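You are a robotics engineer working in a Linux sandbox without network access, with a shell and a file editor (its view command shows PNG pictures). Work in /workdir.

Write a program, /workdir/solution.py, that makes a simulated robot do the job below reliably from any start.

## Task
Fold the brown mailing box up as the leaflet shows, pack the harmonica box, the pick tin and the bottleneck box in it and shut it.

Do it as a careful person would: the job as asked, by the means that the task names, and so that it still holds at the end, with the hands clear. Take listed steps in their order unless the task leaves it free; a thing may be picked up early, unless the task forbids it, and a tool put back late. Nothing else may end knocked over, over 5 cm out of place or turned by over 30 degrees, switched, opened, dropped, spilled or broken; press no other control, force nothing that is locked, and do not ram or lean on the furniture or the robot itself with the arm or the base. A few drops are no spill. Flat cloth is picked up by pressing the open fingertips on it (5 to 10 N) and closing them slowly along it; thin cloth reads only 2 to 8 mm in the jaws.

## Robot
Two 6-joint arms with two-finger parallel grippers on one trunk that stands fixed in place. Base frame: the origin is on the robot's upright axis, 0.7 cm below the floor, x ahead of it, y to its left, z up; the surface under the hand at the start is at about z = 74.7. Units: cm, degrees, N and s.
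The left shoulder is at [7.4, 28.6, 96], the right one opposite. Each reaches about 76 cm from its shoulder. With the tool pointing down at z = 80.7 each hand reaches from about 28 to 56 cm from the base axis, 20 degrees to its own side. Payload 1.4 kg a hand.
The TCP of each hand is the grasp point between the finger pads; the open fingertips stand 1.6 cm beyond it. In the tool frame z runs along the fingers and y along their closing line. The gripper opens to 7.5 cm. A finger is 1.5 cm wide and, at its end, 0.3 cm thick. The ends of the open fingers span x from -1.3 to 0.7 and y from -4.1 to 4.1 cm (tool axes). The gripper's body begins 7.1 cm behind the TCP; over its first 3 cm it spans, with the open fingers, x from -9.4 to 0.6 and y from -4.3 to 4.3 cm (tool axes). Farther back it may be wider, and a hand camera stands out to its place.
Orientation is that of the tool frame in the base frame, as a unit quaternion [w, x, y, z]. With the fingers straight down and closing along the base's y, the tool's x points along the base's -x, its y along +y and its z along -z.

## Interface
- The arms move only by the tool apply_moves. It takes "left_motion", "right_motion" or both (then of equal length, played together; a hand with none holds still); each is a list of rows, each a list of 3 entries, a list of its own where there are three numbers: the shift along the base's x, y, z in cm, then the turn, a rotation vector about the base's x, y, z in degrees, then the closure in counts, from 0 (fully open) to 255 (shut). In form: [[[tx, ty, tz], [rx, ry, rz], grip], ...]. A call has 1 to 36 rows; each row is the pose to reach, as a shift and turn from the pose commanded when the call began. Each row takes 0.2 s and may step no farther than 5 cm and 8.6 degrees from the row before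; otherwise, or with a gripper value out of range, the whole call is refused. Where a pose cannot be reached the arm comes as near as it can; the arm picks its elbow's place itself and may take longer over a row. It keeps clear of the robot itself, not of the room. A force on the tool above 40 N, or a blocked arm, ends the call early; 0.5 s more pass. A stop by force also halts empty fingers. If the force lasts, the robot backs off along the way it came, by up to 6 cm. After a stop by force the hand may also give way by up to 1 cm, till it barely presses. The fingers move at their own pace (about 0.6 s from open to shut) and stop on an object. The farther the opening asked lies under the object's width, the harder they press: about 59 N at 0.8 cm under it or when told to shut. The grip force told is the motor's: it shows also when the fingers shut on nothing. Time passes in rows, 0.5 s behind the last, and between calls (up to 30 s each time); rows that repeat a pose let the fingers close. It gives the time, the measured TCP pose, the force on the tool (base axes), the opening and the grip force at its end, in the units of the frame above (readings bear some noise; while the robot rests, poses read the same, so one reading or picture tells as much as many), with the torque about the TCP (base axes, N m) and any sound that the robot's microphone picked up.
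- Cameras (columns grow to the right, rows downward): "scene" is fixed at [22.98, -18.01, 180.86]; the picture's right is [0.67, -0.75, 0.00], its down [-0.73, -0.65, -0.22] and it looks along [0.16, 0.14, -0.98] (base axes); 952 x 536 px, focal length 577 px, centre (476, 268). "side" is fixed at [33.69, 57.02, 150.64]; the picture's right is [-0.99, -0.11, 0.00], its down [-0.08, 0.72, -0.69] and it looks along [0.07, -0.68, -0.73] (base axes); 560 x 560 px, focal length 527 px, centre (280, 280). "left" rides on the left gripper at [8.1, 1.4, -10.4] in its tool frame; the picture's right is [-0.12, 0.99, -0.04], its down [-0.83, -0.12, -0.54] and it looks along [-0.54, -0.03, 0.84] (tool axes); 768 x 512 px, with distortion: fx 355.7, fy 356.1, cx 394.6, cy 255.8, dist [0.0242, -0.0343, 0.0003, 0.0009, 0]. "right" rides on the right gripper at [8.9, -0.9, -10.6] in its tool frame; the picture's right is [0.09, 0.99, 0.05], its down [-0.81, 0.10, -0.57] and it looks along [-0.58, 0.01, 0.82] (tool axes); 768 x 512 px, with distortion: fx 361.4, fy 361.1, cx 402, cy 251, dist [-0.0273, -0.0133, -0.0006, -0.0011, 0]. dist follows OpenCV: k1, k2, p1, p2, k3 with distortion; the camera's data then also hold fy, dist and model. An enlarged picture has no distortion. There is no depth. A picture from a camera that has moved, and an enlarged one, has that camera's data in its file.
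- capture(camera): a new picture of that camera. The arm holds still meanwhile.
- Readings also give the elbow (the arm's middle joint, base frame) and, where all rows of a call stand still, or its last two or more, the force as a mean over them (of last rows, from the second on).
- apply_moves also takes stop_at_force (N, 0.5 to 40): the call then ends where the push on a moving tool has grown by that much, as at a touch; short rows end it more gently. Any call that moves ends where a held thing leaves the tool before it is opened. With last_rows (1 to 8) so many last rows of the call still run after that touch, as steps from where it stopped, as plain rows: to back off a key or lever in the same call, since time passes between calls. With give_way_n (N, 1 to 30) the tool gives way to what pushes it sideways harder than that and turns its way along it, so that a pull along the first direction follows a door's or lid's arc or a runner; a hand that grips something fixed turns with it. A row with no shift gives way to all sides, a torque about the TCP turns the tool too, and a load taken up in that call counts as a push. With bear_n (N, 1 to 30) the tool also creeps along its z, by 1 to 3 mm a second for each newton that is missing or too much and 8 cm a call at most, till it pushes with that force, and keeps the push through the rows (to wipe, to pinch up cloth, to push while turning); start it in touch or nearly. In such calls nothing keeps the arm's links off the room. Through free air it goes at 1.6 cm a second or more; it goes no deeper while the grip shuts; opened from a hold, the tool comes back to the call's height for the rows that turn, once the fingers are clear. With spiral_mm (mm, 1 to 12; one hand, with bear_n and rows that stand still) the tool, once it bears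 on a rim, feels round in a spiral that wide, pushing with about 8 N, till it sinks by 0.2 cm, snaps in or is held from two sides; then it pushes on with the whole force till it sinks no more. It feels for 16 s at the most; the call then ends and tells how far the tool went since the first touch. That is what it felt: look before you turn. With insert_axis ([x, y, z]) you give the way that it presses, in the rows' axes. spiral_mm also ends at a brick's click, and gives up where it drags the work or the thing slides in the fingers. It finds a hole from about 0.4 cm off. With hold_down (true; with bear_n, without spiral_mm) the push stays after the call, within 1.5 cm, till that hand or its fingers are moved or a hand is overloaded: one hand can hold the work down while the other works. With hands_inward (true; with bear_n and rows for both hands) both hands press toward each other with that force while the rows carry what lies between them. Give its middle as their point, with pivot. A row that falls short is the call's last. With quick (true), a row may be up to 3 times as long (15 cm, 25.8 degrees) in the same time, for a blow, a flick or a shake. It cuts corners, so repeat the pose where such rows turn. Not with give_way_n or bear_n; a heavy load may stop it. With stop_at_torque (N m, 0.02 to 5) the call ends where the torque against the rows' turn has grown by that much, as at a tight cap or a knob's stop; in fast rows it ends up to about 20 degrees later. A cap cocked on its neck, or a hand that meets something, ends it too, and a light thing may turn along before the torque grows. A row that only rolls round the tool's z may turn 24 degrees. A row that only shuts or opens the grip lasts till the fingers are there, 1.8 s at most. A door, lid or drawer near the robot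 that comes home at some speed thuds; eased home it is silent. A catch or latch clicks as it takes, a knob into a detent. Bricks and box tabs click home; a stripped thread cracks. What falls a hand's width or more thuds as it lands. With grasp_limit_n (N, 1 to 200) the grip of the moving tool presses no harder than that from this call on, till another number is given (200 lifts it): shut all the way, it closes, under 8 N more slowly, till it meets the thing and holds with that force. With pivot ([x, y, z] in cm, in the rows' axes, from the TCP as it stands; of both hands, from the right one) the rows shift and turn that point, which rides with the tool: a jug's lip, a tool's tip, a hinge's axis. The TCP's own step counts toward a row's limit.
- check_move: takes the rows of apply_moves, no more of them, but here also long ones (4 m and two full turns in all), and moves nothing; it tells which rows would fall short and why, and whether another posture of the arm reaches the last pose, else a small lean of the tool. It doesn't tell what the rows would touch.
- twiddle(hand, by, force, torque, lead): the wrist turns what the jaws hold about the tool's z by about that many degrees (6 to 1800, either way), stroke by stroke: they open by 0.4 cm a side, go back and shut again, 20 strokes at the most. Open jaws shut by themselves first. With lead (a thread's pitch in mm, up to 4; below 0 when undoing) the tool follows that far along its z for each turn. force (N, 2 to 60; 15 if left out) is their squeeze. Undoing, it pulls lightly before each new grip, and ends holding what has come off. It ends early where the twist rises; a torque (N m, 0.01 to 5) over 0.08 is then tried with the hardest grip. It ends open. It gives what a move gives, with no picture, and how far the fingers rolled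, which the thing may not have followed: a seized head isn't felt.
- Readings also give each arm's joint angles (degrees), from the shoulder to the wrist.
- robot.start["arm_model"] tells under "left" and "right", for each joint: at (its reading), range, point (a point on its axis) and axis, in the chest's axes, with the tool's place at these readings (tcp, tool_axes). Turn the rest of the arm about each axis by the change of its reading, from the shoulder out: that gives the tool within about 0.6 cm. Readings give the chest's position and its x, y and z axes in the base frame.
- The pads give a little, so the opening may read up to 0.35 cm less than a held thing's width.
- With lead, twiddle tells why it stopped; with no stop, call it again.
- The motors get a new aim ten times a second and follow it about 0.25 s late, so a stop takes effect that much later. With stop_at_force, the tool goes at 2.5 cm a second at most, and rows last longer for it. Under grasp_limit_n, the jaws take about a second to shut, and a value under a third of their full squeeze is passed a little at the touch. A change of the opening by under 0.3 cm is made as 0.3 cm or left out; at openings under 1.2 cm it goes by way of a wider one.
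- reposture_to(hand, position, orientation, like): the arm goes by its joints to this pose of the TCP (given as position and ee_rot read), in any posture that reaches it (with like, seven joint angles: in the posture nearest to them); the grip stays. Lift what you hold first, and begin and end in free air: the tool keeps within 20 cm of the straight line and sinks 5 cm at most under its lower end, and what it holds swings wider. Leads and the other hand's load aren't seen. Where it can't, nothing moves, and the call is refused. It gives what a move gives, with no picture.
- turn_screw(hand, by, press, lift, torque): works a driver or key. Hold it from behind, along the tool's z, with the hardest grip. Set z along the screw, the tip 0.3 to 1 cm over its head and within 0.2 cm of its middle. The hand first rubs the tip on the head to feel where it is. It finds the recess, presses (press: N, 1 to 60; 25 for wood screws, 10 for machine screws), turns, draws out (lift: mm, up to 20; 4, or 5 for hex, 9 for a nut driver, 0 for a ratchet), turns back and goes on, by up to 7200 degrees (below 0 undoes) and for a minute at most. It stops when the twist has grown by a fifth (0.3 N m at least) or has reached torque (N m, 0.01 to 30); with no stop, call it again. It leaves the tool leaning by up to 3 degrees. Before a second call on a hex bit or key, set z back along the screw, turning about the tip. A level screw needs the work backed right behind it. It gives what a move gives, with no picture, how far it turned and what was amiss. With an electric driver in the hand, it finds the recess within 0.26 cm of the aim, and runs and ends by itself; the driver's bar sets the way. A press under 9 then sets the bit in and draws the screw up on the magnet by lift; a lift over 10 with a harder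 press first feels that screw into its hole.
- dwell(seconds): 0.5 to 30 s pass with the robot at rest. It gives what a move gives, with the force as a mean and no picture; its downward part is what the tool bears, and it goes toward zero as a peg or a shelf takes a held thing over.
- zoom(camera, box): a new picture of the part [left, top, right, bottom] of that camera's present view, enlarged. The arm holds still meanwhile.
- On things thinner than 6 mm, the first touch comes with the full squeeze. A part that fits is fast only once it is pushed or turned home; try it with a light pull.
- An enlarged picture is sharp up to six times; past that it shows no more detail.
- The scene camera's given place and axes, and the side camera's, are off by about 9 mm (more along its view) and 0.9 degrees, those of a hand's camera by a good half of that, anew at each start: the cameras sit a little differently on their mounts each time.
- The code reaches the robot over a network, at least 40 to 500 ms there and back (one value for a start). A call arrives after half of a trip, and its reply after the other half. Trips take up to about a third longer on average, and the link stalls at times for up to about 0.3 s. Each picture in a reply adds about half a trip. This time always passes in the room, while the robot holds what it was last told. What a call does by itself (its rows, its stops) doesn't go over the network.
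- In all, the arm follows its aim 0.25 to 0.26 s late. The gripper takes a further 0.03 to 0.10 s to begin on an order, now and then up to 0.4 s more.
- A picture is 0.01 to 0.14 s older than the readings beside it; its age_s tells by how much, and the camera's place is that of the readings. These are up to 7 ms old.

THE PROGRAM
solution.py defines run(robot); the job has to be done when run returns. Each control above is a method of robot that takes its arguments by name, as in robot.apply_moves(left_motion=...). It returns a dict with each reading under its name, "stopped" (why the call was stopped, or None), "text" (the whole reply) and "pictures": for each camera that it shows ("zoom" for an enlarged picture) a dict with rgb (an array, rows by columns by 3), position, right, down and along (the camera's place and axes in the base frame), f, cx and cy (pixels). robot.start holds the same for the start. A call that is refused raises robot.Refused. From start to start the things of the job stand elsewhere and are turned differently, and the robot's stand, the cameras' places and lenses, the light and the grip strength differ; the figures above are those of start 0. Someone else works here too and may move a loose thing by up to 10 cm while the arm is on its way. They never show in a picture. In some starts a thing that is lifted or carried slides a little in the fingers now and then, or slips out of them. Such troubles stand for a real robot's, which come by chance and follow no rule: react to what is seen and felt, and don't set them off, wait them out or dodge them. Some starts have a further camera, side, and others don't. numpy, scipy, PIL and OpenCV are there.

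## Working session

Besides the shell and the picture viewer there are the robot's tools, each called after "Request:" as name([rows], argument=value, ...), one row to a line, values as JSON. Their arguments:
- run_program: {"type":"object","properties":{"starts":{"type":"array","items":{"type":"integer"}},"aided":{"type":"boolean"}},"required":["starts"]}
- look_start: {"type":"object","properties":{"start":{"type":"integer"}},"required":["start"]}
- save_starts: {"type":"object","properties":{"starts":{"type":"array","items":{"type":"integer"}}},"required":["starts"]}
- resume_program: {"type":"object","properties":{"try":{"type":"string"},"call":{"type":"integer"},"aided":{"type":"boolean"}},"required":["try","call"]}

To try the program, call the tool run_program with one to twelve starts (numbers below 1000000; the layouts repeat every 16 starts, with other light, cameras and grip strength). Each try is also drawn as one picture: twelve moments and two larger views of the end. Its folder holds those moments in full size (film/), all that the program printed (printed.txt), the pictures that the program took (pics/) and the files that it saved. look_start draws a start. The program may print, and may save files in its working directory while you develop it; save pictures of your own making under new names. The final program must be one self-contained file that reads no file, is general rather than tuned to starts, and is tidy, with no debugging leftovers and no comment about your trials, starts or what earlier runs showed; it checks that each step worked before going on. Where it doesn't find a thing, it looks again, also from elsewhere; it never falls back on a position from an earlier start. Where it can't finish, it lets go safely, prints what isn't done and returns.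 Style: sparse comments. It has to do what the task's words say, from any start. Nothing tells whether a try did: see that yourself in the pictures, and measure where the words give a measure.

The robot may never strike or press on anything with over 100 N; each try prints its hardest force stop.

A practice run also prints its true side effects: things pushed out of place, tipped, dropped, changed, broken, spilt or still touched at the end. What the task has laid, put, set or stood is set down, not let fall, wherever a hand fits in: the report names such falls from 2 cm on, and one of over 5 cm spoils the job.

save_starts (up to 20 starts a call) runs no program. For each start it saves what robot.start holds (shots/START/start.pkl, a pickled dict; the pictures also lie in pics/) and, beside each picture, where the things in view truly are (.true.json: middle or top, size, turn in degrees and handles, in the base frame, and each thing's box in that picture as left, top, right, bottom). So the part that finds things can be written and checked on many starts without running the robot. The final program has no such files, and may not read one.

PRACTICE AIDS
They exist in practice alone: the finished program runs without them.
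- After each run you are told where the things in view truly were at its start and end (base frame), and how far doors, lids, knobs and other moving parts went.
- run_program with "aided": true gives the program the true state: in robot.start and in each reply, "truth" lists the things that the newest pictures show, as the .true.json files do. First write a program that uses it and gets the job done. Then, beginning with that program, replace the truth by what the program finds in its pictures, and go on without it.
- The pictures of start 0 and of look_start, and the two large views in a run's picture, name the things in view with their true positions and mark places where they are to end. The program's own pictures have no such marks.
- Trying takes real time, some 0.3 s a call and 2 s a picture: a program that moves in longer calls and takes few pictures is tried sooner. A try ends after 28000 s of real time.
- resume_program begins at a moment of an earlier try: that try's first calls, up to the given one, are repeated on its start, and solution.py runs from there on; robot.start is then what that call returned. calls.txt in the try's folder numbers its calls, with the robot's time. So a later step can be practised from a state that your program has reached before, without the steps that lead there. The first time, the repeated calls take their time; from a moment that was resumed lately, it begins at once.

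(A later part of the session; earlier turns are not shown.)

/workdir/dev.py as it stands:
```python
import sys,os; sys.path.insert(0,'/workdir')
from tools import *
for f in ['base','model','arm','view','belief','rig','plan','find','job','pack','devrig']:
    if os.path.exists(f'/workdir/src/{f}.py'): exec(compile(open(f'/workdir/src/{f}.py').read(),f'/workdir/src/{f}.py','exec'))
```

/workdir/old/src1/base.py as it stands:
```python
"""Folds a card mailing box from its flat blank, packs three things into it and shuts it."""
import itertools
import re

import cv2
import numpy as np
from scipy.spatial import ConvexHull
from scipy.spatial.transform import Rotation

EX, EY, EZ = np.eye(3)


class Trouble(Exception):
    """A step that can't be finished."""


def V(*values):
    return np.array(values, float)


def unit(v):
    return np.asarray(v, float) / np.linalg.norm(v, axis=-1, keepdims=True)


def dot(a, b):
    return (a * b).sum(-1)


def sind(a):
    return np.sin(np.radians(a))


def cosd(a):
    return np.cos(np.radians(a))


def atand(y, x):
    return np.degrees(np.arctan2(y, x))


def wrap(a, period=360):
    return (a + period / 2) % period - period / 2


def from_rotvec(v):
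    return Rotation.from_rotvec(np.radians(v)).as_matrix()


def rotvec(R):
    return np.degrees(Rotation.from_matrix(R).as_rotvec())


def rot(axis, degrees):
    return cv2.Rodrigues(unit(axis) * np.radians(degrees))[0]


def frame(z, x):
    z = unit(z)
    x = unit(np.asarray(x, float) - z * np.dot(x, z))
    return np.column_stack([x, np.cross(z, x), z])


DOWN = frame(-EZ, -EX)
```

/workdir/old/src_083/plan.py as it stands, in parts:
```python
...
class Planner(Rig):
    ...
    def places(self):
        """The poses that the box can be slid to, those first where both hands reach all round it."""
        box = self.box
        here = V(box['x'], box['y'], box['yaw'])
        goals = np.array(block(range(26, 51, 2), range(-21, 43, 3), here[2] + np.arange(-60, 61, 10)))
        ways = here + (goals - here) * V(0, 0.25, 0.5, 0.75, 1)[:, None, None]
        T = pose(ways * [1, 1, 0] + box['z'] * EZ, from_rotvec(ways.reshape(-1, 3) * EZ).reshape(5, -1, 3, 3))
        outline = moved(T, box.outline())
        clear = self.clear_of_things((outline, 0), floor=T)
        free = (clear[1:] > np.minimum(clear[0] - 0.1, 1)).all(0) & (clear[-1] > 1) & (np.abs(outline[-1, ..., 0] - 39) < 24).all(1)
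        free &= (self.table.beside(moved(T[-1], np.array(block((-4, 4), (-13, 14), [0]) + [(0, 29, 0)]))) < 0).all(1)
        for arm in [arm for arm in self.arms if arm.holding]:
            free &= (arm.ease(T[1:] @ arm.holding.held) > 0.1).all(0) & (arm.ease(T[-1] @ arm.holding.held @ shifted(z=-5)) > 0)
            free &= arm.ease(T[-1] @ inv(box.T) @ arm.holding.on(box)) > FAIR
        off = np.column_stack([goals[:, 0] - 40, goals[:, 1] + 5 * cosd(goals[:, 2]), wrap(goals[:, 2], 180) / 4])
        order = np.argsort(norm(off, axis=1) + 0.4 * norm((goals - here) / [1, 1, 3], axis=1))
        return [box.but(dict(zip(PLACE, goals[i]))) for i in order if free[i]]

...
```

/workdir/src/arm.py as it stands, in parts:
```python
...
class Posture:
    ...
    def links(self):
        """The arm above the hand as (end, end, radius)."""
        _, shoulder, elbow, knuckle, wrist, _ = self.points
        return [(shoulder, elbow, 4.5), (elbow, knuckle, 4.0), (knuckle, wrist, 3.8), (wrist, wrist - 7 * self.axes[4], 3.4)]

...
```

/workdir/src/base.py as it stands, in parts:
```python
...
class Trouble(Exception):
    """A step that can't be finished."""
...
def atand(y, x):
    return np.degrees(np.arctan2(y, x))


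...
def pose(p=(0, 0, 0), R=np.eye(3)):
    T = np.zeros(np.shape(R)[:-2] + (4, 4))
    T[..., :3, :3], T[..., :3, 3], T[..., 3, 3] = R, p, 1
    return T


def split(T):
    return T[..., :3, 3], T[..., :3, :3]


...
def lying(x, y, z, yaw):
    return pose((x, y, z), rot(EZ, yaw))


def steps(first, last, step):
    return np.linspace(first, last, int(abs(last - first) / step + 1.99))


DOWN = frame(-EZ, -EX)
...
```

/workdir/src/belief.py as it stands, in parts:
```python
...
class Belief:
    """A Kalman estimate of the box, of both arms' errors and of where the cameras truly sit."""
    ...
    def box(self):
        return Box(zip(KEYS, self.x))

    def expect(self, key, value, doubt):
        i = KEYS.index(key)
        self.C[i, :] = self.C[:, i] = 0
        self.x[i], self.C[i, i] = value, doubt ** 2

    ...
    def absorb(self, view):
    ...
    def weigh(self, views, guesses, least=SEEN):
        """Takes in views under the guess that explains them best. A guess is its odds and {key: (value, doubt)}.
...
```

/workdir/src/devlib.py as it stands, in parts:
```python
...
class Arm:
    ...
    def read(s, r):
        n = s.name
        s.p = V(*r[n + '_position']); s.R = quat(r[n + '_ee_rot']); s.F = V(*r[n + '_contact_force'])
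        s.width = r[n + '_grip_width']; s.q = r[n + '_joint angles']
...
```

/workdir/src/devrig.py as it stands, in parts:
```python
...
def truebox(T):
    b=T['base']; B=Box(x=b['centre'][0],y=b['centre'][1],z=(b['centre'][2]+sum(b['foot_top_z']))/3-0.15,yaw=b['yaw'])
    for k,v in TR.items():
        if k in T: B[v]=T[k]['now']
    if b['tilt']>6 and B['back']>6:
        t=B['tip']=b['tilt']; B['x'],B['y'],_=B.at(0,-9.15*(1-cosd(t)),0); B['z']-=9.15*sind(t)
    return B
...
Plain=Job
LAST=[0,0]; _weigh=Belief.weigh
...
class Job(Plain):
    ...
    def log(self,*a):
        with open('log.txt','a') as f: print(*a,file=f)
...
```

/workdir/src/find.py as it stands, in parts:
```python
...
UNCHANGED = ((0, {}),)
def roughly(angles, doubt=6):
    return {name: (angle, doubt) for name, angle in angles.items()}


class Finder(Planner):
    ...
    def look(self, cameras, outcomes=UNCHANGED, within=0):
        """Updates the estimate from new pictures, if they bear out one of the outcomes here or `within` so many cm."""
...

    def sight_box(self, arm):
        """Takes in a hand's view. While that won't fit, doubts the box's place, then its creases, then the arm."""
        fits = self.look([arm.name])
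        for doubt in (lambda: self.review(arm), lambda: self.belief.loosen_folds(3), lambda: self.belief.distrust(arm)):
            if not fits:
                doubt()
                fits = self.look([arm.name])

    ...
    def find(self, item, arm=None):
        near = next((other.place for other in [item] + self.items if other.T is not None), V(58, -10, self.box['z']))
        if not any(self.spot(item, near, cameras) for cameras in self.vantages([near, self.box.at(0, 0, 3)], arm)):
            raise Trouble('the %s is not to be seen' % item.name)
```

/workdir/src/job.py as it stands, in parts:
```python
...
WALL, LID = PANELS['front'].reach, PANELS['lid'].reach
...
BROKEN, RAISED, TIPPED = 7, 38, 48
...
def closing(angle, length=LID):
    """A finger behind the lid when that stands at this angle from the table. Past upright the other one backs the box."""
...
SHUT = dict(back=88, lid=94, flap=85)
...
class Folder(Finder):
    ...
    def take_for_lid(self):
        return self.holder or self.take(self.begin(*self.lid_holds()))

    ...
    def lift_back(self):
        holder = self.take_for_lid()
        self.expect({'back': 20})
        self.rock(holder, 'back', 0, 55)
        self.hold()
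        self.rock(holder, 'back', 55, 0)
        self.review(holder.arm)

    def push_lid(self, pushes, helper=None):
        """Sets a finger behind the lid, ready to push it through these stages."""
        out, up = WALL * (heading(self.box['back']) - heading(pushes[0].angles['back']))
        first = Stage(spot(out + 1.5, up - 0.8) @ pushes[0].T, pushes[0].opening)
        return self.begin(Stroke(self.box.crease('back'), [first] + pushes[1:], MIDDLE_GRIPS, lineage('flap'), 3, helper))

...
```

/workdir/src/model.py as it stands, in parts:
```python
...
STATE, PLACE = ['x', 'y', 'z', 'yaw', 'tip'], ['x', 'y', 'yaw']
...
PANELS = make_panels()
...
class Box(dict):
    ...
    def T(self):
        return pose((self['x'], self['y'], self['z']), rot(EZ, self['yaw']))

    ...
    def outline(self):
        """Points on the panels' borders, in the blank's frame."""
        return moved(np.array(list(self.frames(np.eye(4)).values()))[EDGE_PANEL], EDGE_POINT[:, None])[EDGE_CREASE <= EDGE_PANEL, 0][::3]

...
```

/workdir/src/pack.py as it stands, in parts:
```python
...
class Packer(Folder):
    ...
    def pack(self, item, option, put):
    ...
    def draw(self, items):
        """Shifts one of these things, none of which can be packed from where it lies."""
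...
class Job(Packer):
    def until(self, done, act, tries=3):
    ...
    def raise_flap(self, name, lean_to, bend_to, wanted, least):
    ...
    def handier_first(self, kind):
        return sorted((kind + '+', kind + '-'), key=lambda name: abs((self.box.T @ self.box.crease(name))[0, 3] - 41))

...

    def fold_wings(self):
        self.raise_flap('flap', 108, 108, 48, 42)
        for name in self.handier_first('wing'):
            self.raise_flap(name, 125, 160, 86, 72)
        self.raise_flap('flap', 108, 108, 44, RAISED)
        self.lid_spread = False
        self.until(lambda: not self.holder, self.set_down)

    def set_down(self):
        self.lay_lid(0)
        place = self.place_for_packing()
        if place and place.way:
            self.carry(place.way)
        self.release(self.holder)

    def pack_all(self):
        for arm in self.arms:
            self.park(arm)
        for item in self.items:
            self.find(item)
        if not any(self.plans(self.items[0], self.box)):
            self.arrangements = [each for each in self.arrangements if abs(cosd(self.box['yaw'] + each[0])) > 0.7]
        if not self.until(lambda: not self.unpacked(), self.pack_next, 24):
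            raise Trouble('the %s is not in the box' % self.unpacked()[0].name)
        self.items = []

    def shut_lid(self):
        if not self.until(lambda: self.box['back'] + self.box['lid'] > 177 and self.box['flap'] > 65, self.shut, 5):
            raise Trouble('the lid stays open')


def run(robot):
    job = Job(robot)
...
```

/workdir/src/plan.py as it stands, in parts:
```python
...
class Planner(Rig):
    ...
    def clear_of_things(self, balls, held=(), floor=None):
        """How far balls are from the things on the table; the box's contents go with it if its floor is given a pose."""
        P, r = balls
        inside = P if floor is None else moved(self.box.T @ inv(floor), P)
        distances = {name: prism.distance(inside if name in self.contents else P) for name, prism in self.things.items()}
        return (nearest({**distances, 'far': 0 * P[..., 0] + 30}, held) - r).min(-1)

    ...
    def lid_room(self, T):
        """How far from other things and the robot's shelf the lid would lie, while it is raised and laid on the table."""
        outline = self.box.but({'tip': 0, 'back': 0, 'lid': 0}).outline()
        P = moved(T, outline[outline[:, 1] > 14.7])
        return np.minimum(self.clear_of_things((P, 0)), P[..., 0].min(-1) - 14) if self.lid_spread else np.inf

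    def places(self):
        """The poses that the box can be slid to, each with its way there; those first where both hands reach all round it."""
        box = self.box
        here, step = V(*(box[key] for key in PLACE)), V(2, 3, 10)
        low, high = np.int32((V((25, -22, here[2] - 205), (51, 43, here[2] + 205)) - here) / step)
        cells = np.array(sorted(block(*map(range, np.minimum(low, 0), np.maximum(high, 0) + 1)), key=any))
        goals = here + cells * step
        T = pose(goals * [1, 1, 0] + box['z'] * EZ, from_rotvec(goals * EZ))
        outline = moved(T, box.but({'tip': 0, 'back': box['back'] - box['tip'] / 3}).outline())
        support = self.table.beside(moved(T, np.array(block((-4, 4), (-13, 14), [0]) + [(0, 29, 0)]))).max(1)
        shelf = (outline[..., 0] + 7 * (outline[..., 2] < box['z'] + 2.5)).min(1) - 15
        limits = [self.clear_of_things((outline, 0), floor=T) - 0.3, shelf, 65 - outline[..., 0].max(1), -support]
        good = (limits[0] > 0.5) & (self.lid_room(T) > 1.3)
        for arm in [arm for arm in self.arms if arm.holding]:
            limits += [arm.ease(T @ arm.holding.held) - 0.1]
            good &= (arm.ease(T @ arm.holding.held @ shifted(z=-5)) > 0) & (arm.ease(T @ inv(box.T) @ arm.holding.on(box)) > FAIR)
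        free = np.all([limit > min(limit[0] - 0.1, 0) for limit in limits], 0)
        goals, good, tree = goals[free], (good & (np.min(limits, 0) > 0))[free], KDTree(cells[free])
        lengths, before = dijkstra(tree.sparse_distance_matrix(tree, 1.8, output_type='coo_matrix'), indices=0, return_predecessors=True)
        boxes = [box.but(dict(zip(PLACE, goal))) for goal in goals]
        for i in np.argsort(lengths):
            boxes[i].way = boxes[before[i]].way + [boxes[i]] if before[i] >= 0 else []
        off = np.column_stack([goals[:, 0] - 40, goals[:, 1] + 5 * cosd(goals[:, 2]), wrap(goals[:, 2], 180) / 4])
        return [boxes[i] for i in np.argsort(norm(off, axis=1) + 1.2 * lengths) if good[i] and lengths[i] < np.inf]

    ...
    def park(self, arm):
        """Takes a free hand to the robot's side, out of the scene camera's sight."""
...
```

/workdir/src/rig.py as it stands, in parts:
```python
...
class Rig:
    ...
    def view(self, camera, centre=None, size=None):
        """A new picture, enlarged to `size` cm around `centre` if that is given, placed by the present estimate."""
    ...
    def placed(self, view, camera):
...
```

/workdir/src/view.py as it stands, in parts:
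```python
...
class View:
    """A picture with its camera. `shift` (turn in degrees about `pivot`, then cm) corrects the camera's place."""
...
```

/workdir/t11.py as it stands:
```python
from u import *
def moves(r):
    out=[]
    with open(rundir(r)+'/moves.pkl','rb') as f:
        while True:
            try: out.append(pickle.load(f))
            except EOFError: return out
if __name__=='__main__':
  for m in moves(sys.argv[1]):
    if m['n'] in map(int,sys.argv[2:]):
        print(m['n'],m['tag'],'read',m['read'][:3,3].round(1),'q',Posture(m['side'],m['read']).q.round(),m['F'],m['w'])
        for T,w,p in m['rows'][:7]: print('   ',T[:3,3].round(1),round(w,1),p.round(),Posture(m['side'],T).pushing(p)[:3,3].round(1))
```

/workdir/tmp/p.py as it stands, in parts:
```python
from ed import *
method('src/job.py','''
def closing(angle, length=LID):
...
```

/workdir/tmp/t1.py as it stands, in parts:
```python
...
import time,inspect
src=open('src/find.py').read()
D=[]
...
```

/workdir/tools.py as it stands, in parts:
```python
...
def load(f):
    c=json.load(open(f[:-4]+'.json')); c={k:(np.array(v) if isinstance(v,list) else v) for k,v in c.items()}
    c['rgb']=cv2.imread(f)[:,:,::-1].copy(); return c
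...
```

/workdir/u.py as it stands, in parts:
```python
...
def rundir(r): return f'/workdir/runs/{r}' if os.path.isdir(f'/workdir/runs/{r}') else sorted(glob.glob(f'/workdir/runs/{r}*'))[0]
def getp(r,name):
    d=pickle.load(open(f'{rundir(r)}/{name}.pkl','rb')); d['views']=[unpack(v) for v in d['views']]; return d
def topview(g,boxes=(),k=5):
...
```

View /workdir/tmp/v.png

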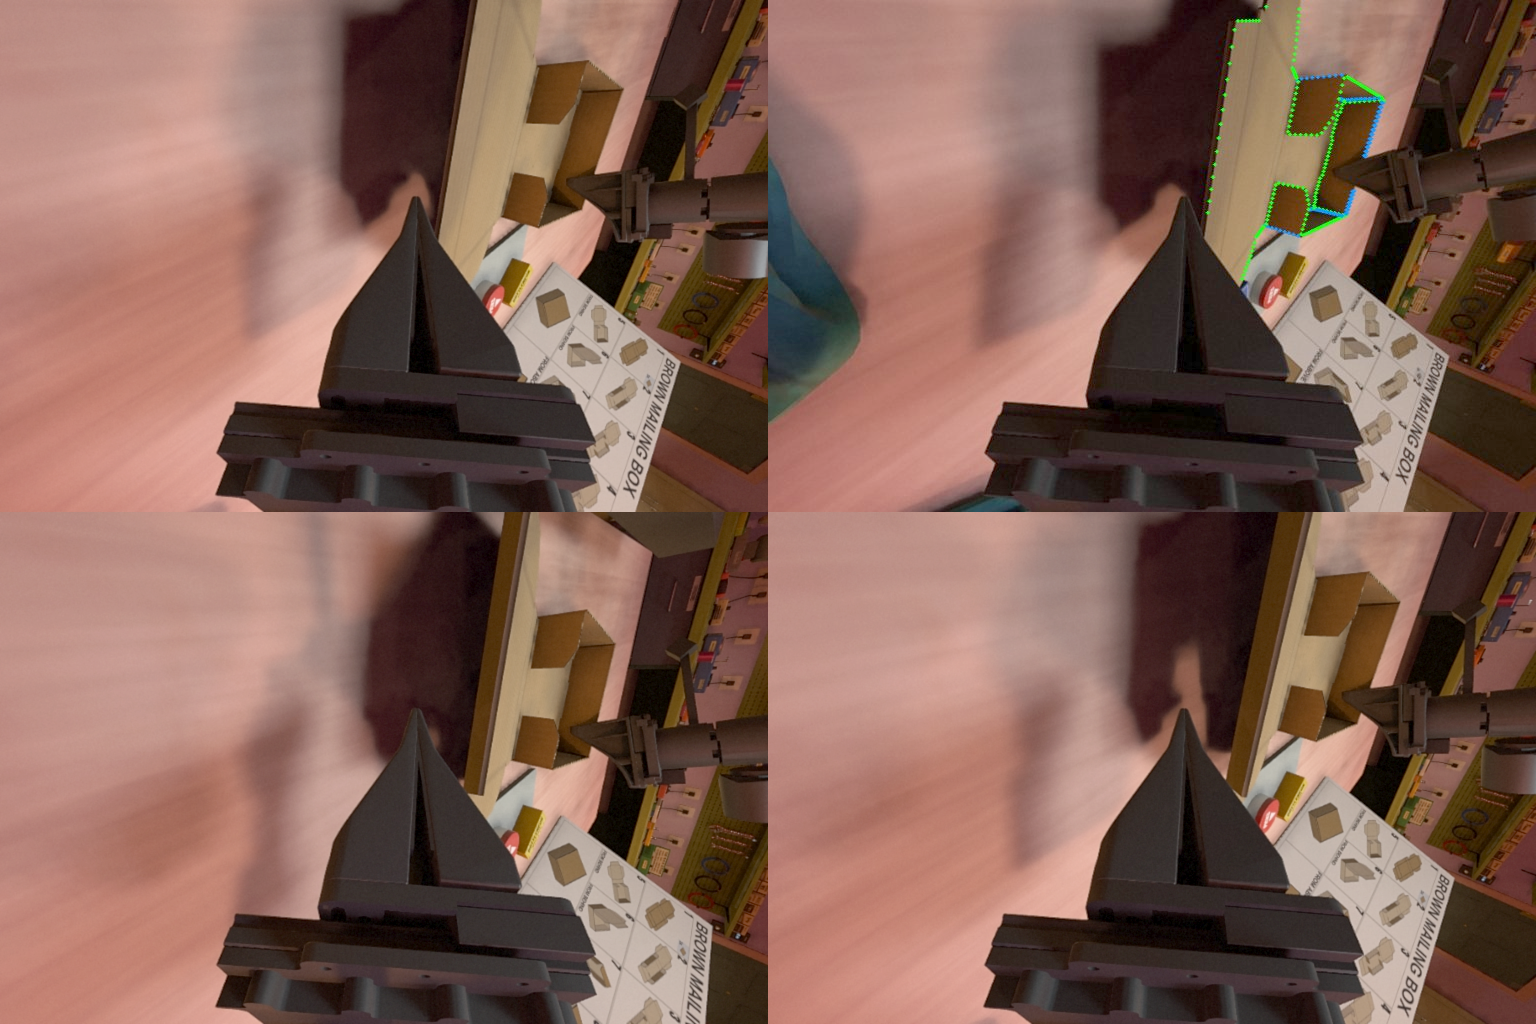

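```bash
cd /workdir && cat u.py | cut -c1-260; cat > b2.py <<'E'
from u import *
d=sorted(glob.glob('runs/'+sys.argv[1]+'*'))[0]; last=None
for f in sorted(glob.glob(d+'/f0*.pkl')):
    r=pickle.load(open(f,'rb')); t=r['truth']
    now=[(k[:4],np.round(t[k]['centre'][:2],0).tolist(),round(t[k]['yaw'])) for k in ('order board','harmonica box','pick tin','bottleneck box') if k in t]
    if now!=last: T=truebox(t); print(f[-8:-4],r['tag'],[round(T[k]) for k in PLACE],now)
    last=now
E
./py b2.py 115_start9619
```

```text
from dev import *
import os
def unpack(d):
    v=View.__new__(View); v.__dict__.update(d['view']); v.rgb=cv2.imdecode(d['rgb'],1); v.free=cv2.imdecode(d['free'],0)
    log=np.log(cv2.GaussianBlur(v.rgb.astype(np.float32),(0,0),0.7)+12); v.tones=log@np.float32([[1/3,1.4,0.5],[1/3,-1.4,0.5],[1/3,0,-1.0]]); return v
def rundir(r): return f'/workdir/runs/{r}' if os.path.isdir(f'/workdir/runs/{r}') else sorted(glob.glob(f'/workdir/runs/{r}*'))[0]
def getp(r,name):
    d=pickle.load(open(f'{rundir(r)}/{name}.pkl','rb')); d['views']=[unpack(v) for v in d['views']]; return d
def topview(g,boxes=(),k=5):
    im=np.full((90*k,130*k,3),255,np.uint8); px=lambda P:np.int32(np.stack([(65-P[...,1])*k,(90-P[...,0])*k],-1))
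    G=np.stack(np.meshgrid(90-np.arange(90*k)/k,65-np.arange(130*k)/k,indexing='ij'),-1)
    im[g.table.beside(G)<0]=(200,225,240)
    for p in g.things.values(): im[p.beside(G)<0]=im[p.beside(G)<0]*0.7
    for s in(1,-1): cv2.circle(im,tuple(map(int,px(V(6,30*s)))),52*k,(0,0,0),1); cv2.circle(im,tuple(map(int,px(V(6,30*s)))),3*k,(0,0,0),-1)
    cv2.rectangle(im,tuple(map(int,px(V(14,41)))),tuple(map(int,px(V(-14,-41)))),(0,0,0))
    for i,b in enumerate(boxes):
        col=[(0,0,255),(0,140,0),(255,0,0),(200,0,200),(0,140,255),(120,120,0),(0,0,0)][i%7]
        for n in (NAMES if i==0 else ['floor','lid']): cv2.polylines(im,[px(moved(b.T,np.c_[PANELS[n].outline,0*PANELS[n].outline[:,0]]))],True,col,1)
    return im
0005 survey [27, 21, -179] [('harm', [50.0, -8.0], 7), ('pick', [51.0, 0.0], 170), ('bott', [52.0, 8.0], 130)]
0038 break_crease S- [27, 21, -179] [('orde', [51.0, 1.0], 180), ('harm', [50.0, -8.0], 7), ('pick', [51.0, 0.0], 170), ('bott', [52.0, 8.0], 130)]
0441 carry 39,-22,-334 [34, 3, 16] [('orde', [51.0, 1.0], 180), ('harm', [58.0, -21.0], 32), ('pick', [55.0, -13.0], -166), ('bott', [53.0, -6.0], 154)]
0445 carry 39,-22,-334 [34, 3, 16] [('orde', [55.0, -12.0], -156), ('harm', [58.0, -21.0], 32), ('pick', [55.0, -13.0], -166), ('bott', [53.0, -6.0], 154)]
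0457 carry 39,-22,-334 [39, -21, 27] [('orde', [65.0, -25.0], -113), ('harm', [73.0, -30.0], 74), ('pick', [66.0, -26.0], -123), ('bott', [59.0, -22.0], -163)]
```

```bash
cd /workdir && cat dev.py | cut -c1-260; cat dry.py | cut -c1-220; sed -n '/^class Prism/,/^def \|^class [A-O]/p' src/base.py
```

```text
import sys,os; sys.path.insert(0,'/workdir')
from tools import *
for f in ['base','model','arm','view','belief','rig','plan','find','job','pack','devrig']:
    if os.path.exists(f'/workdir/src/{f}.py'): exec(compile(open(f'/workdir/src/{f}.py').read(),f'/workdir/src/{f}.py','exec'))
"""Kinematic dry run on a layout: no pictures, strokes do what is expected. 100*k+layout jitters the layout."""
import sys,os,pickle,json,glob,types
from dev import *
os.makedirs('/workdir/tmp/dry',exist_ok=True); os.chdir('/workdir/tmp/dry')
class Fake:
    Refused=OSError
    def __init__(s,k):
        s.seed=k//100; k%=100
        s.start=pickle.load(open(f'/workdir/shots/{k}/start.pkl','rb')); s.k=k
        s.start['truth']=[t for f in glob.glob(f'/workdir/shots/{k}/**/*.true.json',recursive=True) for t in json.load(open(f))['things']]
class Dry(Job):
    rows=0; loud=False
    def log(s,*a): print(*a,end='\n' if s.loud or 'why' in a[0] else '; ')
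    def call(s,*a,**k): return {'text':'','stopped':None}
    def play(s,arm,rows,options,resumes):
        rows=[(arm.as_read(T,p),o,p) for T,o,p in rows]
        prev=arm.sent
        for T,_,push in rows:
            P=Posture(arm.side,T).pushing(push); d=between(prev@pose(-TIP),P@pose(-TIP)); prev=P; s.rows+=1
            if norm(d[3:])>5 or norm(d[:3])>8.6: s.log('LONG ROW',s.tag,d)
            if arm.ease(P)<-0.3: s.log('TIGHT',s.tag,'%.2f'%arm.ease(P),Posture(arm.side,P).q.round()); break
        arm.wanted,arm.wanted_opening,arm.push=rows[-1]; arm.reading=arm.wanted; arm.sent=Posture(arm.side,arm.wanted).pushing(arm.push); s.rows+=4
        arm.opening=max(arm.wanted_opening,s.width if s.tag.startswith('pack ') else 0.3)
        return True
    def survey(s):
        T=truebox(s.truth)
        for k in STATE[:4]: s.belief.expect(k,T[k],0.1)
        v=s.placed(s.fixed['scene'],'scene'); s.belief.weigh([v],[(0,{})]); s.map_table(v)
        for it in s.items: t=s.truth[it.name]; it.lay(lying(*t['centre'][:2],t['foot_top_z'][0],t['yaw']))
        s.find_board(v); mid=np.mean([it.place for it in s.items],0); d=(mid-s.board.place)*[1,1,0]
        if norm(d)>3.5: s.log('BOARD OFF',d)
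        if s.robot.seed:
            r=np.random.default_rng(s.robot.seed*100+s.robot.k); a=r.uniform(-12,12); M=lying(r.uniform(-3,3),r.uniform(-8,8),0,0)@lying(35,0,0,a)@shifted(-35)
            for it in s.items+[s.board]: it.lay(M@it.T@turned(EZ,r.uniform(0,180)*(it.name[:3]=='bot')))
            for p in s.clutter+[s.table]: p.normals=p.normals@M[:2,:2].T; p.offsets=p.offsets+p.normals@M[:2,3]
            s.belief.x[:2]=(M@s.box.T)[:2,3]; s.belief.x[3]+=a
        s.log('at %.0f,%.0f,%.0f'%tuple(s.belief.x[[0,1,3]]))
        for a in s.arms: s.park(a)
    def look(s,*a,**k): return 1
    def spot(s,item,*a,**k):
        item.lay(pose(s.ground(item.place),item.T[:3,:3])); return True
    def mark(s,name): pass
    def state(s,*a): return ''
    def recover(s):
        s.bad=s.__dict__.get('bad',0)+1
        if s.bad>2: raise Trouble('too many')
        super().recover()
    def seat_tabs(s,w): w.go(spot(-0.33,1.7),1,NO_PUSH); s.clicks=1; return True
    def review(s,arm,*a,**k):
        for n,(v,_) in s.outcomes[0][1].items(): s.belief.expect(n,v-(3 if s.tag.startswith(('stand','overbend S')) else 0),1)
        s.outcomes=UNCHANGED
    def change_hold(s,st): s.log('REGRIP'); super().change_hold(st)
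    def carry(s,goal):
        h=s.holder; tag=s.tag; super().carry(goal); s.log('%s->%.0f,%.0f,%.0f%s'%(tag,s.box['x'],s.box['y'],s.box['yaw'],'H'*bool(h)))
    def set_hands(s,o):
        if o.score<FAIR: s.log('LOW %s %.2f'%(s.tag,o.score))
        return Plain.set_hands(s,o)
    def begin(s,*strokes,**k):
        try: return super().begin(*strokes,**k)
        except Trouble as e:
            if s.loud:
                for st in strokes: why(s,st)
            raise
    def pack(s,item,o,*a):
        s.width=item.size[1]; s.log('%s %s t%.0f %.2f'%(item.name[:4],o.arm.name[0],np.degrees(np.arccos(o.grip[2,2])),o.score)); super().pack(item,o,*a)
    def approach(s,item,o): s.last=o; s.it=item,item.T; return super().approach(item,o)
    def draw(s,items):
        super().draw(items); item,was=s.it; st=s.last.stroke.stages[1]; s.log(('DRAG ' if st.opening else 'HOOK ')+item.name[:4],'%.2f'%s.last.score,'a%.0f'%np.degrees(np.arcsin(s.last.grip[2,1])))
        if not st.opening and not item.round: item.lay(pose((was[:3,3]+item.place)/2,rot(EZ,np.sign(st.T[0,3]*st.T[1,3])*250/item.size[0])@was[:3,:3]))
if __name__=='__main__':
  for k in sys.argv[1:]:
    if k=='-v': Dry.loud=True; continue
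    print('==',k,end=': '); g=Dry(Fake(int(k))); t=time.time()
    try:
        for n in STAGES: getattr(g,n)()
    except Trouble as e: pass
    print('t=%.0f cpu=%.0f'%(g.rows*.2,time.time()-t),flush=True)
class Prism:
    """All that lies over the convex hull of some points, up to a height."""

    def __init__(self, points, top=0.0, within=0.001):
        hull = cv2.approxPolyDP(cv2.convexHull(np.float32(points)[:, :2].copy()), within, True)[:, 0].astype(float)
        self.normals = unit((np.roll(hull, -1, 0) - hull)[:, ::-1] * [1, -1])
        self.offsets, self.top = dot(self.normals, hull), top

    def beside(self, P):
        return np.max([P[..., 0] * a + P[..., 1] * b - c for (a, b), c in zip(self.normals, self.offsets)], 0)

    def distance(self, P):
        return np.hypot(np.maximum(self.beside(P), 0), np.maximum(P[..., 2] - self.top, 0))
```

```bash
cd /workdir && cat at.py | cut -c1-240; cat > b3.py <<'E'
from u import *
import io,zlib,base64
def load(run,mark):
    g=Plain.__new__(Plain)
    class U(pickle.Unpickler):
        def persistent_load(s,k): return g if k=='self' else globals()[k]
    g.__dict__.update(U(io.BytesIO(zlib.decompress(base64.b64decode(open(f'{rundir(run)}/mark_{mark}.txt').read())))).load())
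    for a in g.arms: a.error=g.belief.x[g.belief.part[a.name+' arm']]
    return g
if __name__=='__main__':
    g=load('115_start9619','fold_back'); d=getp('115_start9619','f0431')
    g.belief.x[:]=d['before'][0]; g.left.holding=None
    print(g.board.place,atand(g.board.T[1,0],g.board.T[0,0]),d['truth']['order board'])
    print({k:round(v,1) for k,v in g.box.items()})
    P=g.places(); b=min(P,key=lambda b:abs(b['x']-39)+abs(b['y']+22)+abs(b['yaw']+334))
    print([[round(w[k]) for k in PLACE] for w in b.way])
    cv2.imwrite('tmp/v.png',topview(g,[g.box]+b.way,7))
E
./py b3.py
```

```text
"""at.py RUN N [RUN N ...] -> tmp/at.py: restores belief and arms as they were after call N"""
from t11 import *
import base64, zlib
S=[]
for r,n in zip(sys.argv[1::2],map(int,sys.argv[2::2])):
    D='/workdir/runs/'+r
    f=[f for f in sorted(glob.glob(D+'/f*.pkl')) if int(f[-8:-4])>n][0]; d=pickle.load(open(f,'rb'))
    M=[m for m in moves(r) if m['n']<=n]
    t=float(open(D+'/calls.txt').read().split('\n')[n-1].split()[1])
    S.append((t,n,d['before'],{s:[(m['sent'],m['rows'][-1]) for m in M if m['side']==s][-1] for s in(1,-1)}))
open('/workdir/tmp/at.py','w').write('''
_init=Job.__init__
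def _i(g,robot):
    _init(g,robot); t,g.n,(x,C),A=min(pickle.loads(zlib.decompress(base64.b64decode(%r))),key=lambda s:abs(s[0]-robot.start['t']))
    g.belief.x[:],g.belief.C=x,C; g.call('dwell',seconds=0.5)
    for a in g.arms: a.sent,(T,a.wanted_opening,a.push)=A[a.side]; a.wanted=a.as_read(T,a.push) if a.push.any() else a.sent
Job.__init__=_i
'''%base64.b64encode(zlib.compress(pickle.dumps(S))).decode())
[51.2   1.6  73.48] 90.00000000000128 {'name': 'order board', 'centre': [51.3, 1.4, 73.7], 'size': [13.3, 24.8, 0.9], 'yaw': 180.0, 'tilt': 0, 'foot_top_z': [73.3, 74.2]}
{'x': np.float64(42.7), 'y': np.float64(35.3), 'z': np.float64(73.3), 'yaw': np.float64(-204.3), 'tip': np.float64(-0.0), 'front': np.float64(90.7), 'top': np.float64(79.7), 'inner': np.float64(99.4), 'back': np.float64(29.9), 'lid': np.float64(0.4), 'flap': np.float64(54.1), 'side+': np.float64(88.2), 'front ear+': np.float64(88.9), 'back ear+': np.float64(88.7), 'wing+': np.float64(-0.1), 'side-': np.float64(88.6), 'front ear-': np.float64(88.9), 'back ear-': np.float64(90.8), 'wing-': np.float64(91.1)}
[[43, 35, -214], [43, 35, -224], [45, 32, -234], [45, 32, -244], [47, 32, -254], [47, 32, -264], [47, 32, -274], [47, 32, -284], [47, 32, -294], [45, 29, -304], [43, 26, -314], [41, 23, -324], [39, 23, -324], [37, 23, -334], [35, 20, -334], [33, 17, -344], [33, 14, -344], [33, 11, -344], [33, 8, -344], [33, 5, -344], [33, 2, -344], [33, -1, -344], [33, -4, -344], [33, -7, -344], [33, -10, -344], [33, -13, -344], [35, -16, -344], [37, -19, -344], [39, -22, -334]]
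```

View /workdir/tmp/v.png

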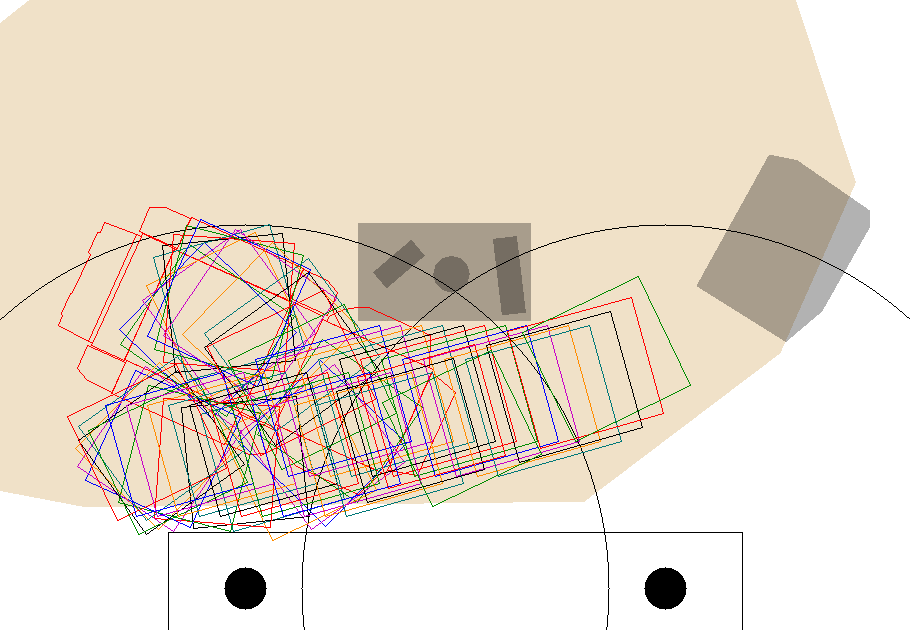

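```bash
cd /workdir && nproc; cat > b4.py <<'E'
from u import *
from multiprocessing import Pool
def job(a):
    d,f,names=a; out=[]
    try: r=getp(d,f)
    except Exception: return []
    if 'base' not in r['truth']: return []
    for cams in (('scene',),('scene','side')):
        vs=[v for v in r['views'] if v.cam in cams]
        if len(vs)<len(cams): continue
        b=Belief(); b.x[:],b.C=r['before'][0].copy(),r['before'][1].copy()
        b.weigh(r['views'],r['a'][0])
        for name in names:
            res=[]
            for guess in [{}]+[roughly({name:s*b.box[name]}) for s in (0.1,0.35,0.7)]:
                c=copy.deepcopy(b)
                for k,(v,s) in guess.items(): c.expect(k,v,s)
                res.append((sum(c.absorb(v).score for v in vs),c.box[name]))
            low=[(s-res[0][0],a) for s,a in res[1:] if a<b.box[name]-12]
            out.append((max(low,default=(-99,0)),d,f,r['tag'],len(cams),name,round(b.box[name]),round(truebox(r['truth'])[name])))
    return out
J=[]
for d in sorted(glob.glob('runs/*_start*')):
    n=int(d[5:].split('_')[0])
    if n<92 or not os.path.exists(d+'/log.txt'): continue
    L=open(d+'/log.txt').read()
    for pat,names in ((r'\[(\d+)\] fold_wings:',['wing+','wing-','flap']),(r'\[(\d+)\] fold_ear BE-:',['front ear+','front ear-','back ear+','back ear-']),(r'\[(\d+)\] shut:',['wing+','wing-'])):
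        m=re.findall(pat,L)
        if m: J.append((d[5:],'f%04d'%int(m[-1]),names))
print(len(J))
with Pool(os.cpu_count()) as p: R=sum(p.map(job,J,1),[])
pickle.dump(R,open('tmp/b4.pkl','wb'))
for kind,tag in (('wing','fold_wings'),('flap','fold_wings'),('ear','fold_ear'),('wing','shut')):
    S=sorted([r for r in R if kind in r[5] and r[3].startswith(tag)],reverse=True)
    print(kind,tag,len(S),np.percentile([s[0][0] for s in S],[50,90,97]).round(1) if S else '')
    for s in S[:6]: print('  %.1f to %.0f'%s[0],*s[1:])
E
time timeout 570 ./py b4.py
```

```text
2
195
real	9m30.011s
user	0m0.004s
sys	0m0.004s
```

```bash
cd /workdir; pkill -f b4.py; sed -i 's/^print(len(J))/J=J[::-1][:130]; print(len(J),flush=True)/; s/^with Pool(os.cpu_count()) as p: R=sum(p.map(job,J,1),\[\])/R=[]\nwith Pool(2) as p:\n    for i,o in enumerate(p.imap(job,J)):\n        R+=o; open("tmp\/b4.n","w").write(str(i)); pickle.dump(R,open("tmp\/b4.pkl","wb"))/' b4.py && (nohup ./py b4.py > tmp/b4.txt 2>&1 &) ; sleep 120; cat tmp/b4.txt tmp/b4.n
```

```text
130
19
```

```bash
cd /workdir && python3 - <<'E'
def sub(f,a,b):
    s=open(f).read(); assert s.count(a)==1,(f,a,s.count(a)); open(f,'w').write(s.replace(a,b))
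sub('src/plan.py',"""        limits = [self.clear_of_things((outline, 0), floor=T) - 0.3, shelf, 65 - outline[..., 0].max(1), -support]
        good = (limits[0] > 0.5) & (self.lid_room(T) > 1.3)
""","""        clear = self.clear_of_things((outline, 0), floor=T)
        limits = [clear - np.interp(norm(cells, axis=1), [1, 6], [0.3, 1.3]), shelf, 65 - outline[..., 0].max(1), -support]
        good = (clear > 0.8) & (self.lid_room(T) > 1.3)
""")
sub('src/plan.py',"""        lengths, before = dijkstra(tree.sparse_distance_matrix(tree, 1.8, output_type='coo_matrix'), indices=0, return_predecessors=True)
""","""        links = tree.sparse_distance_matrix(tree, 1.8, output_type='coo_matrix')
        links.data *= np.interp(clear[free][links.col], [1, 2.5], [1.5, 1])
        lengths, before = dijkstra(links, indices=0, return_predecessors=True)
""")
sub('src/job.py',"""        self.take_for_lid()
        start, length = self.box['back'] + self.box['lid'], LID + PANELS['flap'].reach
        work = self.push_lid([closing(a, length) for a in steps(start, 98, 18)])
        self.expect({'back': 38, 'lid': 0})
""","""        \"\"\"A finger comes from well below and lifts the lid by its flap, or by its own edge if the flap has given way.\"\"\"
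        self.take_for_lid()
        back, length = self.box['back'], LID + PANELS['flap'].reach * (self.box['flap'] < 2 * BROKEN)
        start = np.clip(back + self.box['lid'] - 4, 10, 15)
        work = self.push_lid([closing(a, length) for a in steps(start, 98, 18)])
        self.expect({'back': 38, 'lid': 0}, roughly({'back': back, 'flap': 25}))
""")
E
sleep 540; cat tmp/b4.n
```

```text
85
```

```bash
cd /workdir && while pgrep -f b4.py >/dev/null; do sleep 5; [ $(cat tmp/b4.n) -ge 129 ] && sleep 3 && break; done; cat tmp/b4.txt
```

```text
130
wing fold_wings 164 [-14.1  -5.6  -3.8]
  -1.3 to 70 108_start213 f0487 fold_wings 1 wing- 90 93
  -1.9 to 73 108_start210 f0414 fold_wings 1 wing+ 92 92
  -2.6 to 74 108_start210 f0414 fold_wings 2 wing+ 92 92
  -3.0 to 70 105_start173 f0437 fold_wings 1 wing- 96 96
  -3.6 to 70 112_start230 f0430 fold_wings 1 wing- 98 96
  -3.8 to 69 105_start169 f0437 fold_wings 1 wing- 97 96
flap fold_wings 82 [-26.2 -17.6 -12.8]
  -5.4 to 36 105_start181 f0438 fold_wings 1 flap 53 55
  -9.9 to 19 108_start213 f0487 fold_wings 1 flap 54 55
  -11.8 to 18 108_start215 f0436 fold_wings 1 flap 54 55
  -14.0 to 16 105_start3259 f0457 fold_wings 1 flap 52 53
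  -15.2 to 19 100_start103 f0440 fold_wings 1 flap 54 54
  -15.4 to 28 105_start187 f0472 fold_wings 1 flap 56 56
ear fold_ear 344 [-6.3  0.   0. ]
  2.7 to -1 100_start1702 f0217 fold_ear BE- 2 back ear+ 90 90
  1.7 to 62 105_start80 f0231 fold_ear BE- 1 back ear+ 90 90
  1.6 to 29 105_start169 f0200 fold_ear BE- 1 front ear+ 78 77
  1.5 to 53 100_start1790 f0211 fold_ear BE- 1 front ear+ 80 78
  0.9 to 70 112_start230 f0215 fold_ear BE- 2 back ear+ 90 90
  0.6 to 8 105_start80 f0231 fold_ear BE- 1 back ear- 90 90
wing shut 150 [-5.1  1.5  3.9]
  9.3 to 71 108_start213 f0602 shut 2 wing- 92 92
  8.6 to 72 100_start1790 f0542 shut 1 wing- 95 96
  8.0 to 71 108_start213 f0602 shut 1 wing- 92 92
  5.8 to 35 100_start1651 f0661 shut 2 wing- 93 93
  4.2 to 35 100_start1651 f0661 shut 1 wing- 93 93
  3.5 to 67 105_start181 f0549 shut 1 wing- 91 91
```

```bash
cd /workdir && python3 - <<'E'
def sub(f,a,b):
    s=open(f).read(); assert s.count(a)==1,(f,a,s.count(a)); open(f,'w').write(s.replace(a,b))
sub('src/find.py',"""    def sight_box(self, arm):
""","""    def confirm(self, names, shares, doubt):
        \"\"\"With the hands out of the way, looks whether these creases are bent as far as it seemed, or only by a share of it.\"\"\"
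        seemed = self.box
        for arm in self.arms:
            self.park(arm)
        for name in names:
            self.look(self.fixed, [*UNCHANGED] + [(-3, roughly({name: share * seemed[name]}, doubt)) for share in shares])
        return all(self.box[name] > seemed[name] - 12 for name in names)

    def sight_box(self, arm):
""")
sub('src/pack.py',"""    def fold_wings(self):
        self.raise_flap('flap', 108, 108, 48, 42)
        for name in self.handier_first('wing'):
            self.raise_flap(name, 125, 160, 86, 72)
        self.raise_flap('flap', 108, 108, 44, RAISED)
        self.lid_spread = False
        self.until(lambda: not self.holder, self.set_down)
""","""    def fold_wings(self):
        for _ in range(3):
            self.lid_spread = True
            self.raise_flap('flap', 108, 108, 48, 42)
            for name in self.handier_first('wing'):
                self.raise_flap(name, 125, 160, 86, 72)
            self.raise_flap('flap', 108, 108, 44, RAISED)
            self.lid_spread = False
            self.until(lambda: not self.holder, self.set_down)
            if self.confirm(['wing+', 'wing-', 'flap'], (0.1, 0.35, 0.7), 6):
                return
        raise Trouble('a wing or the flap does not stay up')
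""")
sub('src/pack.py',"""    def pack_all(self):
        for arm in self.arms:
            self.park(arm)
""","""    def pack_all(self):
""")
sub('src/pack.py',"""            raise Trouble('the lid stays open')
""","""            raise Trouble('the lid stays open')
        if not self.confirm(['wing+', 'wing-'], [0], 3):
            raise Trouble('a wing has stayed outside')
""")
E
ls runs/114_start9617/pics | grep png | sed 's/.png//' | awk -F_ '$1>540 && $1<565' | tr '\n' ' '
cat > b5.py <<'E'
from b3 import *
import json
def pic(n,run='114_start9617'):
    f=glob.glob(f'runs/{run}/pics/{n}_*.png')[0]; p=json.load(open(f[:-3]+'json')); p['rgb']=cv2.imread(f)[:,:,::-1].copy(); return p
for cams in (['scene'],['scene','side']):
  for pics,state,args in (((int(sys.argv[1]),int(sys.argv[1])+1),{},(['wing+','wing-','flap'],(0.1,0.35,0.7),6)),((665,666),SHUT,(['wing+','wing-'],[0],3))):
    g=load('115_start9617','fold_wings'); g.fixed={c:g.fixed[c] for c in cams}; g.park=lambda a:None
    for a in g.arms: a.reading=a.wanted=lying(6,30*a.side,99,70*a.side)@pose((25.5,7*a.side,0),DOWN)
    g.view=lambda cam,*a: g.placed(View(pic(pics[cam=='side'])),cam)
    for k,v in (('x',37.7),('y',5.5),('yaw',176)): g.belief.expect(k,v,1.5)
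    print(cams,pics,g.look(cams,[(0,roughly(state,2))],14),'%.2f'%LAST[0],end=' ')
    print(g.confirm(*args),'%.2f'%LAST[0],{k:round(g.box[k]) for k in ('x','y','yaw','back','lid','flap','wing+','wing-')})
E
```

```text
542_zoom 543_zoom 544_left 546_zoom 547_zoom 548_left 552_zoom 553_zoom 554_left 556_zoom 557_zoom 558_zoom 559_zoom 560_zoom 561_zoom 563_left 564_zoom 
```

```bash
cd /workdir && ./py b5.py 552; sed -e 's/for s in (0.1,0.35,0.7)\]/for s in (0,)]/; s/roughly({name:s\*b.box\[name\]})/roughly({name:0},3)/; s/^J=J\[::-1\]\[:130\]/J=[j for j in J if len(j[2])==2]/' b4.py > b6.py && timeout 500 ./py b6.py | tail -8
```

```text
['scene'] (552, 553) True 0.66 False 0.73 {'x': 38, 'y': 6, 'yaw': 176, 'back': 33, 'lid': 1, 'flap': 46, 'wing+': 30, 'wing-': 95}
['scene'] (665, 666) True 0.48 True 0.51 {'x': 38, 'y': 6, 'yaw': 176, 'back': 88, 'lid': 92, 'flap': 85, 'wing+': 93, 'wing-': 95}
['scene', 'side'] (552, 553) True 0.66 False 0.73 {'x': 38, 'y': 6, 'yaw': 176, 'back': 32, 'lid': 1, 'flap': 46, 'wing+': 29, 'wing-': 94}
['scene', 'side'] (665, 666) True 0.67 True 0.67 {'x': 38, 'y': 6, 'yaw': 176, 'back': 89, 'lid': 92, 'flap': 85, 'wing+': 93, 'wing-': 95}
63
```

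```bash
cd /workdir && pkill -f b6.py; cat tmp/b4.n; echo; ./py - <<'E'
import pickle,numpy as np
R=sorted(pickle.load(open('tmp/b4.pkl','rb')),reverse=True); print(len(R),np.percentile([r[0][0] for r in R],[10,50,90]))
for s in R[:5]: print('  %.1f to %.0f'%s[0],*s[1:])
E
cat >> b5.py <<'E'
    if state:
        for a in (None,-8,0,8,16):
            c=copy.deepcopy(g.belief)
            if a is not None: c.expect('wing+',a,4)
            vs=[g.view(k) for k in cams]; print(a,[round(c.absorb(v).score,1) for v in vs],round(c.box['wing+']))
            if a==0 and len(cams)==2: cv2.imwrite('tmp/v.png',np.hstack([cv2.resize(draw(v,c.box),(750,750)) for v in vs]))
E
./py b5.py 552
```

```text
52
174 [-29.77667364 -16.74676392 -10.62583013]
  -0.0 to 0 105_start169 f0546 shut 1 wing+ 92 94
  -1.0 to 0 100_start131 f0610 shut 1 wing- 91 91
  -2.7 to 0 100_start99 f0656 shut 1 wing+ 93 95
  -3.6 to 1 105_start80 f0620 shut 1 wing- 96 95
  -4.4 to 0 100_start99 f0656 shut 1 wing- 88 91
['scene'] (552, 553) True 0.66 False 0.73 {'x': 38, 'y': 6, 'yaw': 176, 'back': 33, 'lid': 1, 'flap': 46, 'wing+': 30, 'wing-': 95}
['scene'] (665, 666) True 0.48 True 0.51 {'x': 38, 'y': 6, 'yaw': 176, 'back': 88, 'lid': 92, 'flap': 85, 'wing+': 93, 'wing-': 95}
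None [np.float64(36.5)] 94
-8 [np.float64(49.4)] -18
0 [np.float64(42.4)] -17
8 [np.float64(31.3)] 6
16 [np.float64(33.3)] 25
['scene', 'side'] (552, 553) True 0.66 False 0.73 {'x': 38, 'y': 6, 'yaw': 176, 'back': 32, 'lid': 1, 'flap': 46, 'wing+': 29, 'wing-': 94}
['scene', 'side'] (665, 666) True 0.67 True 0.67 {'x': 38, 'y': 6, 'yaw': 176, 'back': 89, 'lid': 92, 'flap': 85, 'wing+': 93, 'wing-': 95}
None [np.float64(36.3), np.float64(44.2)] 94
-8 [np.float64(48.9), np.float64(51.1)] -19
0 [np.float64(42.0), np.float64(49.9)] -18
8 [np.float64(29.2), np.float64(33.7)] 4
16 [np.float64(33.1), np.float64(36.4)] 25
```

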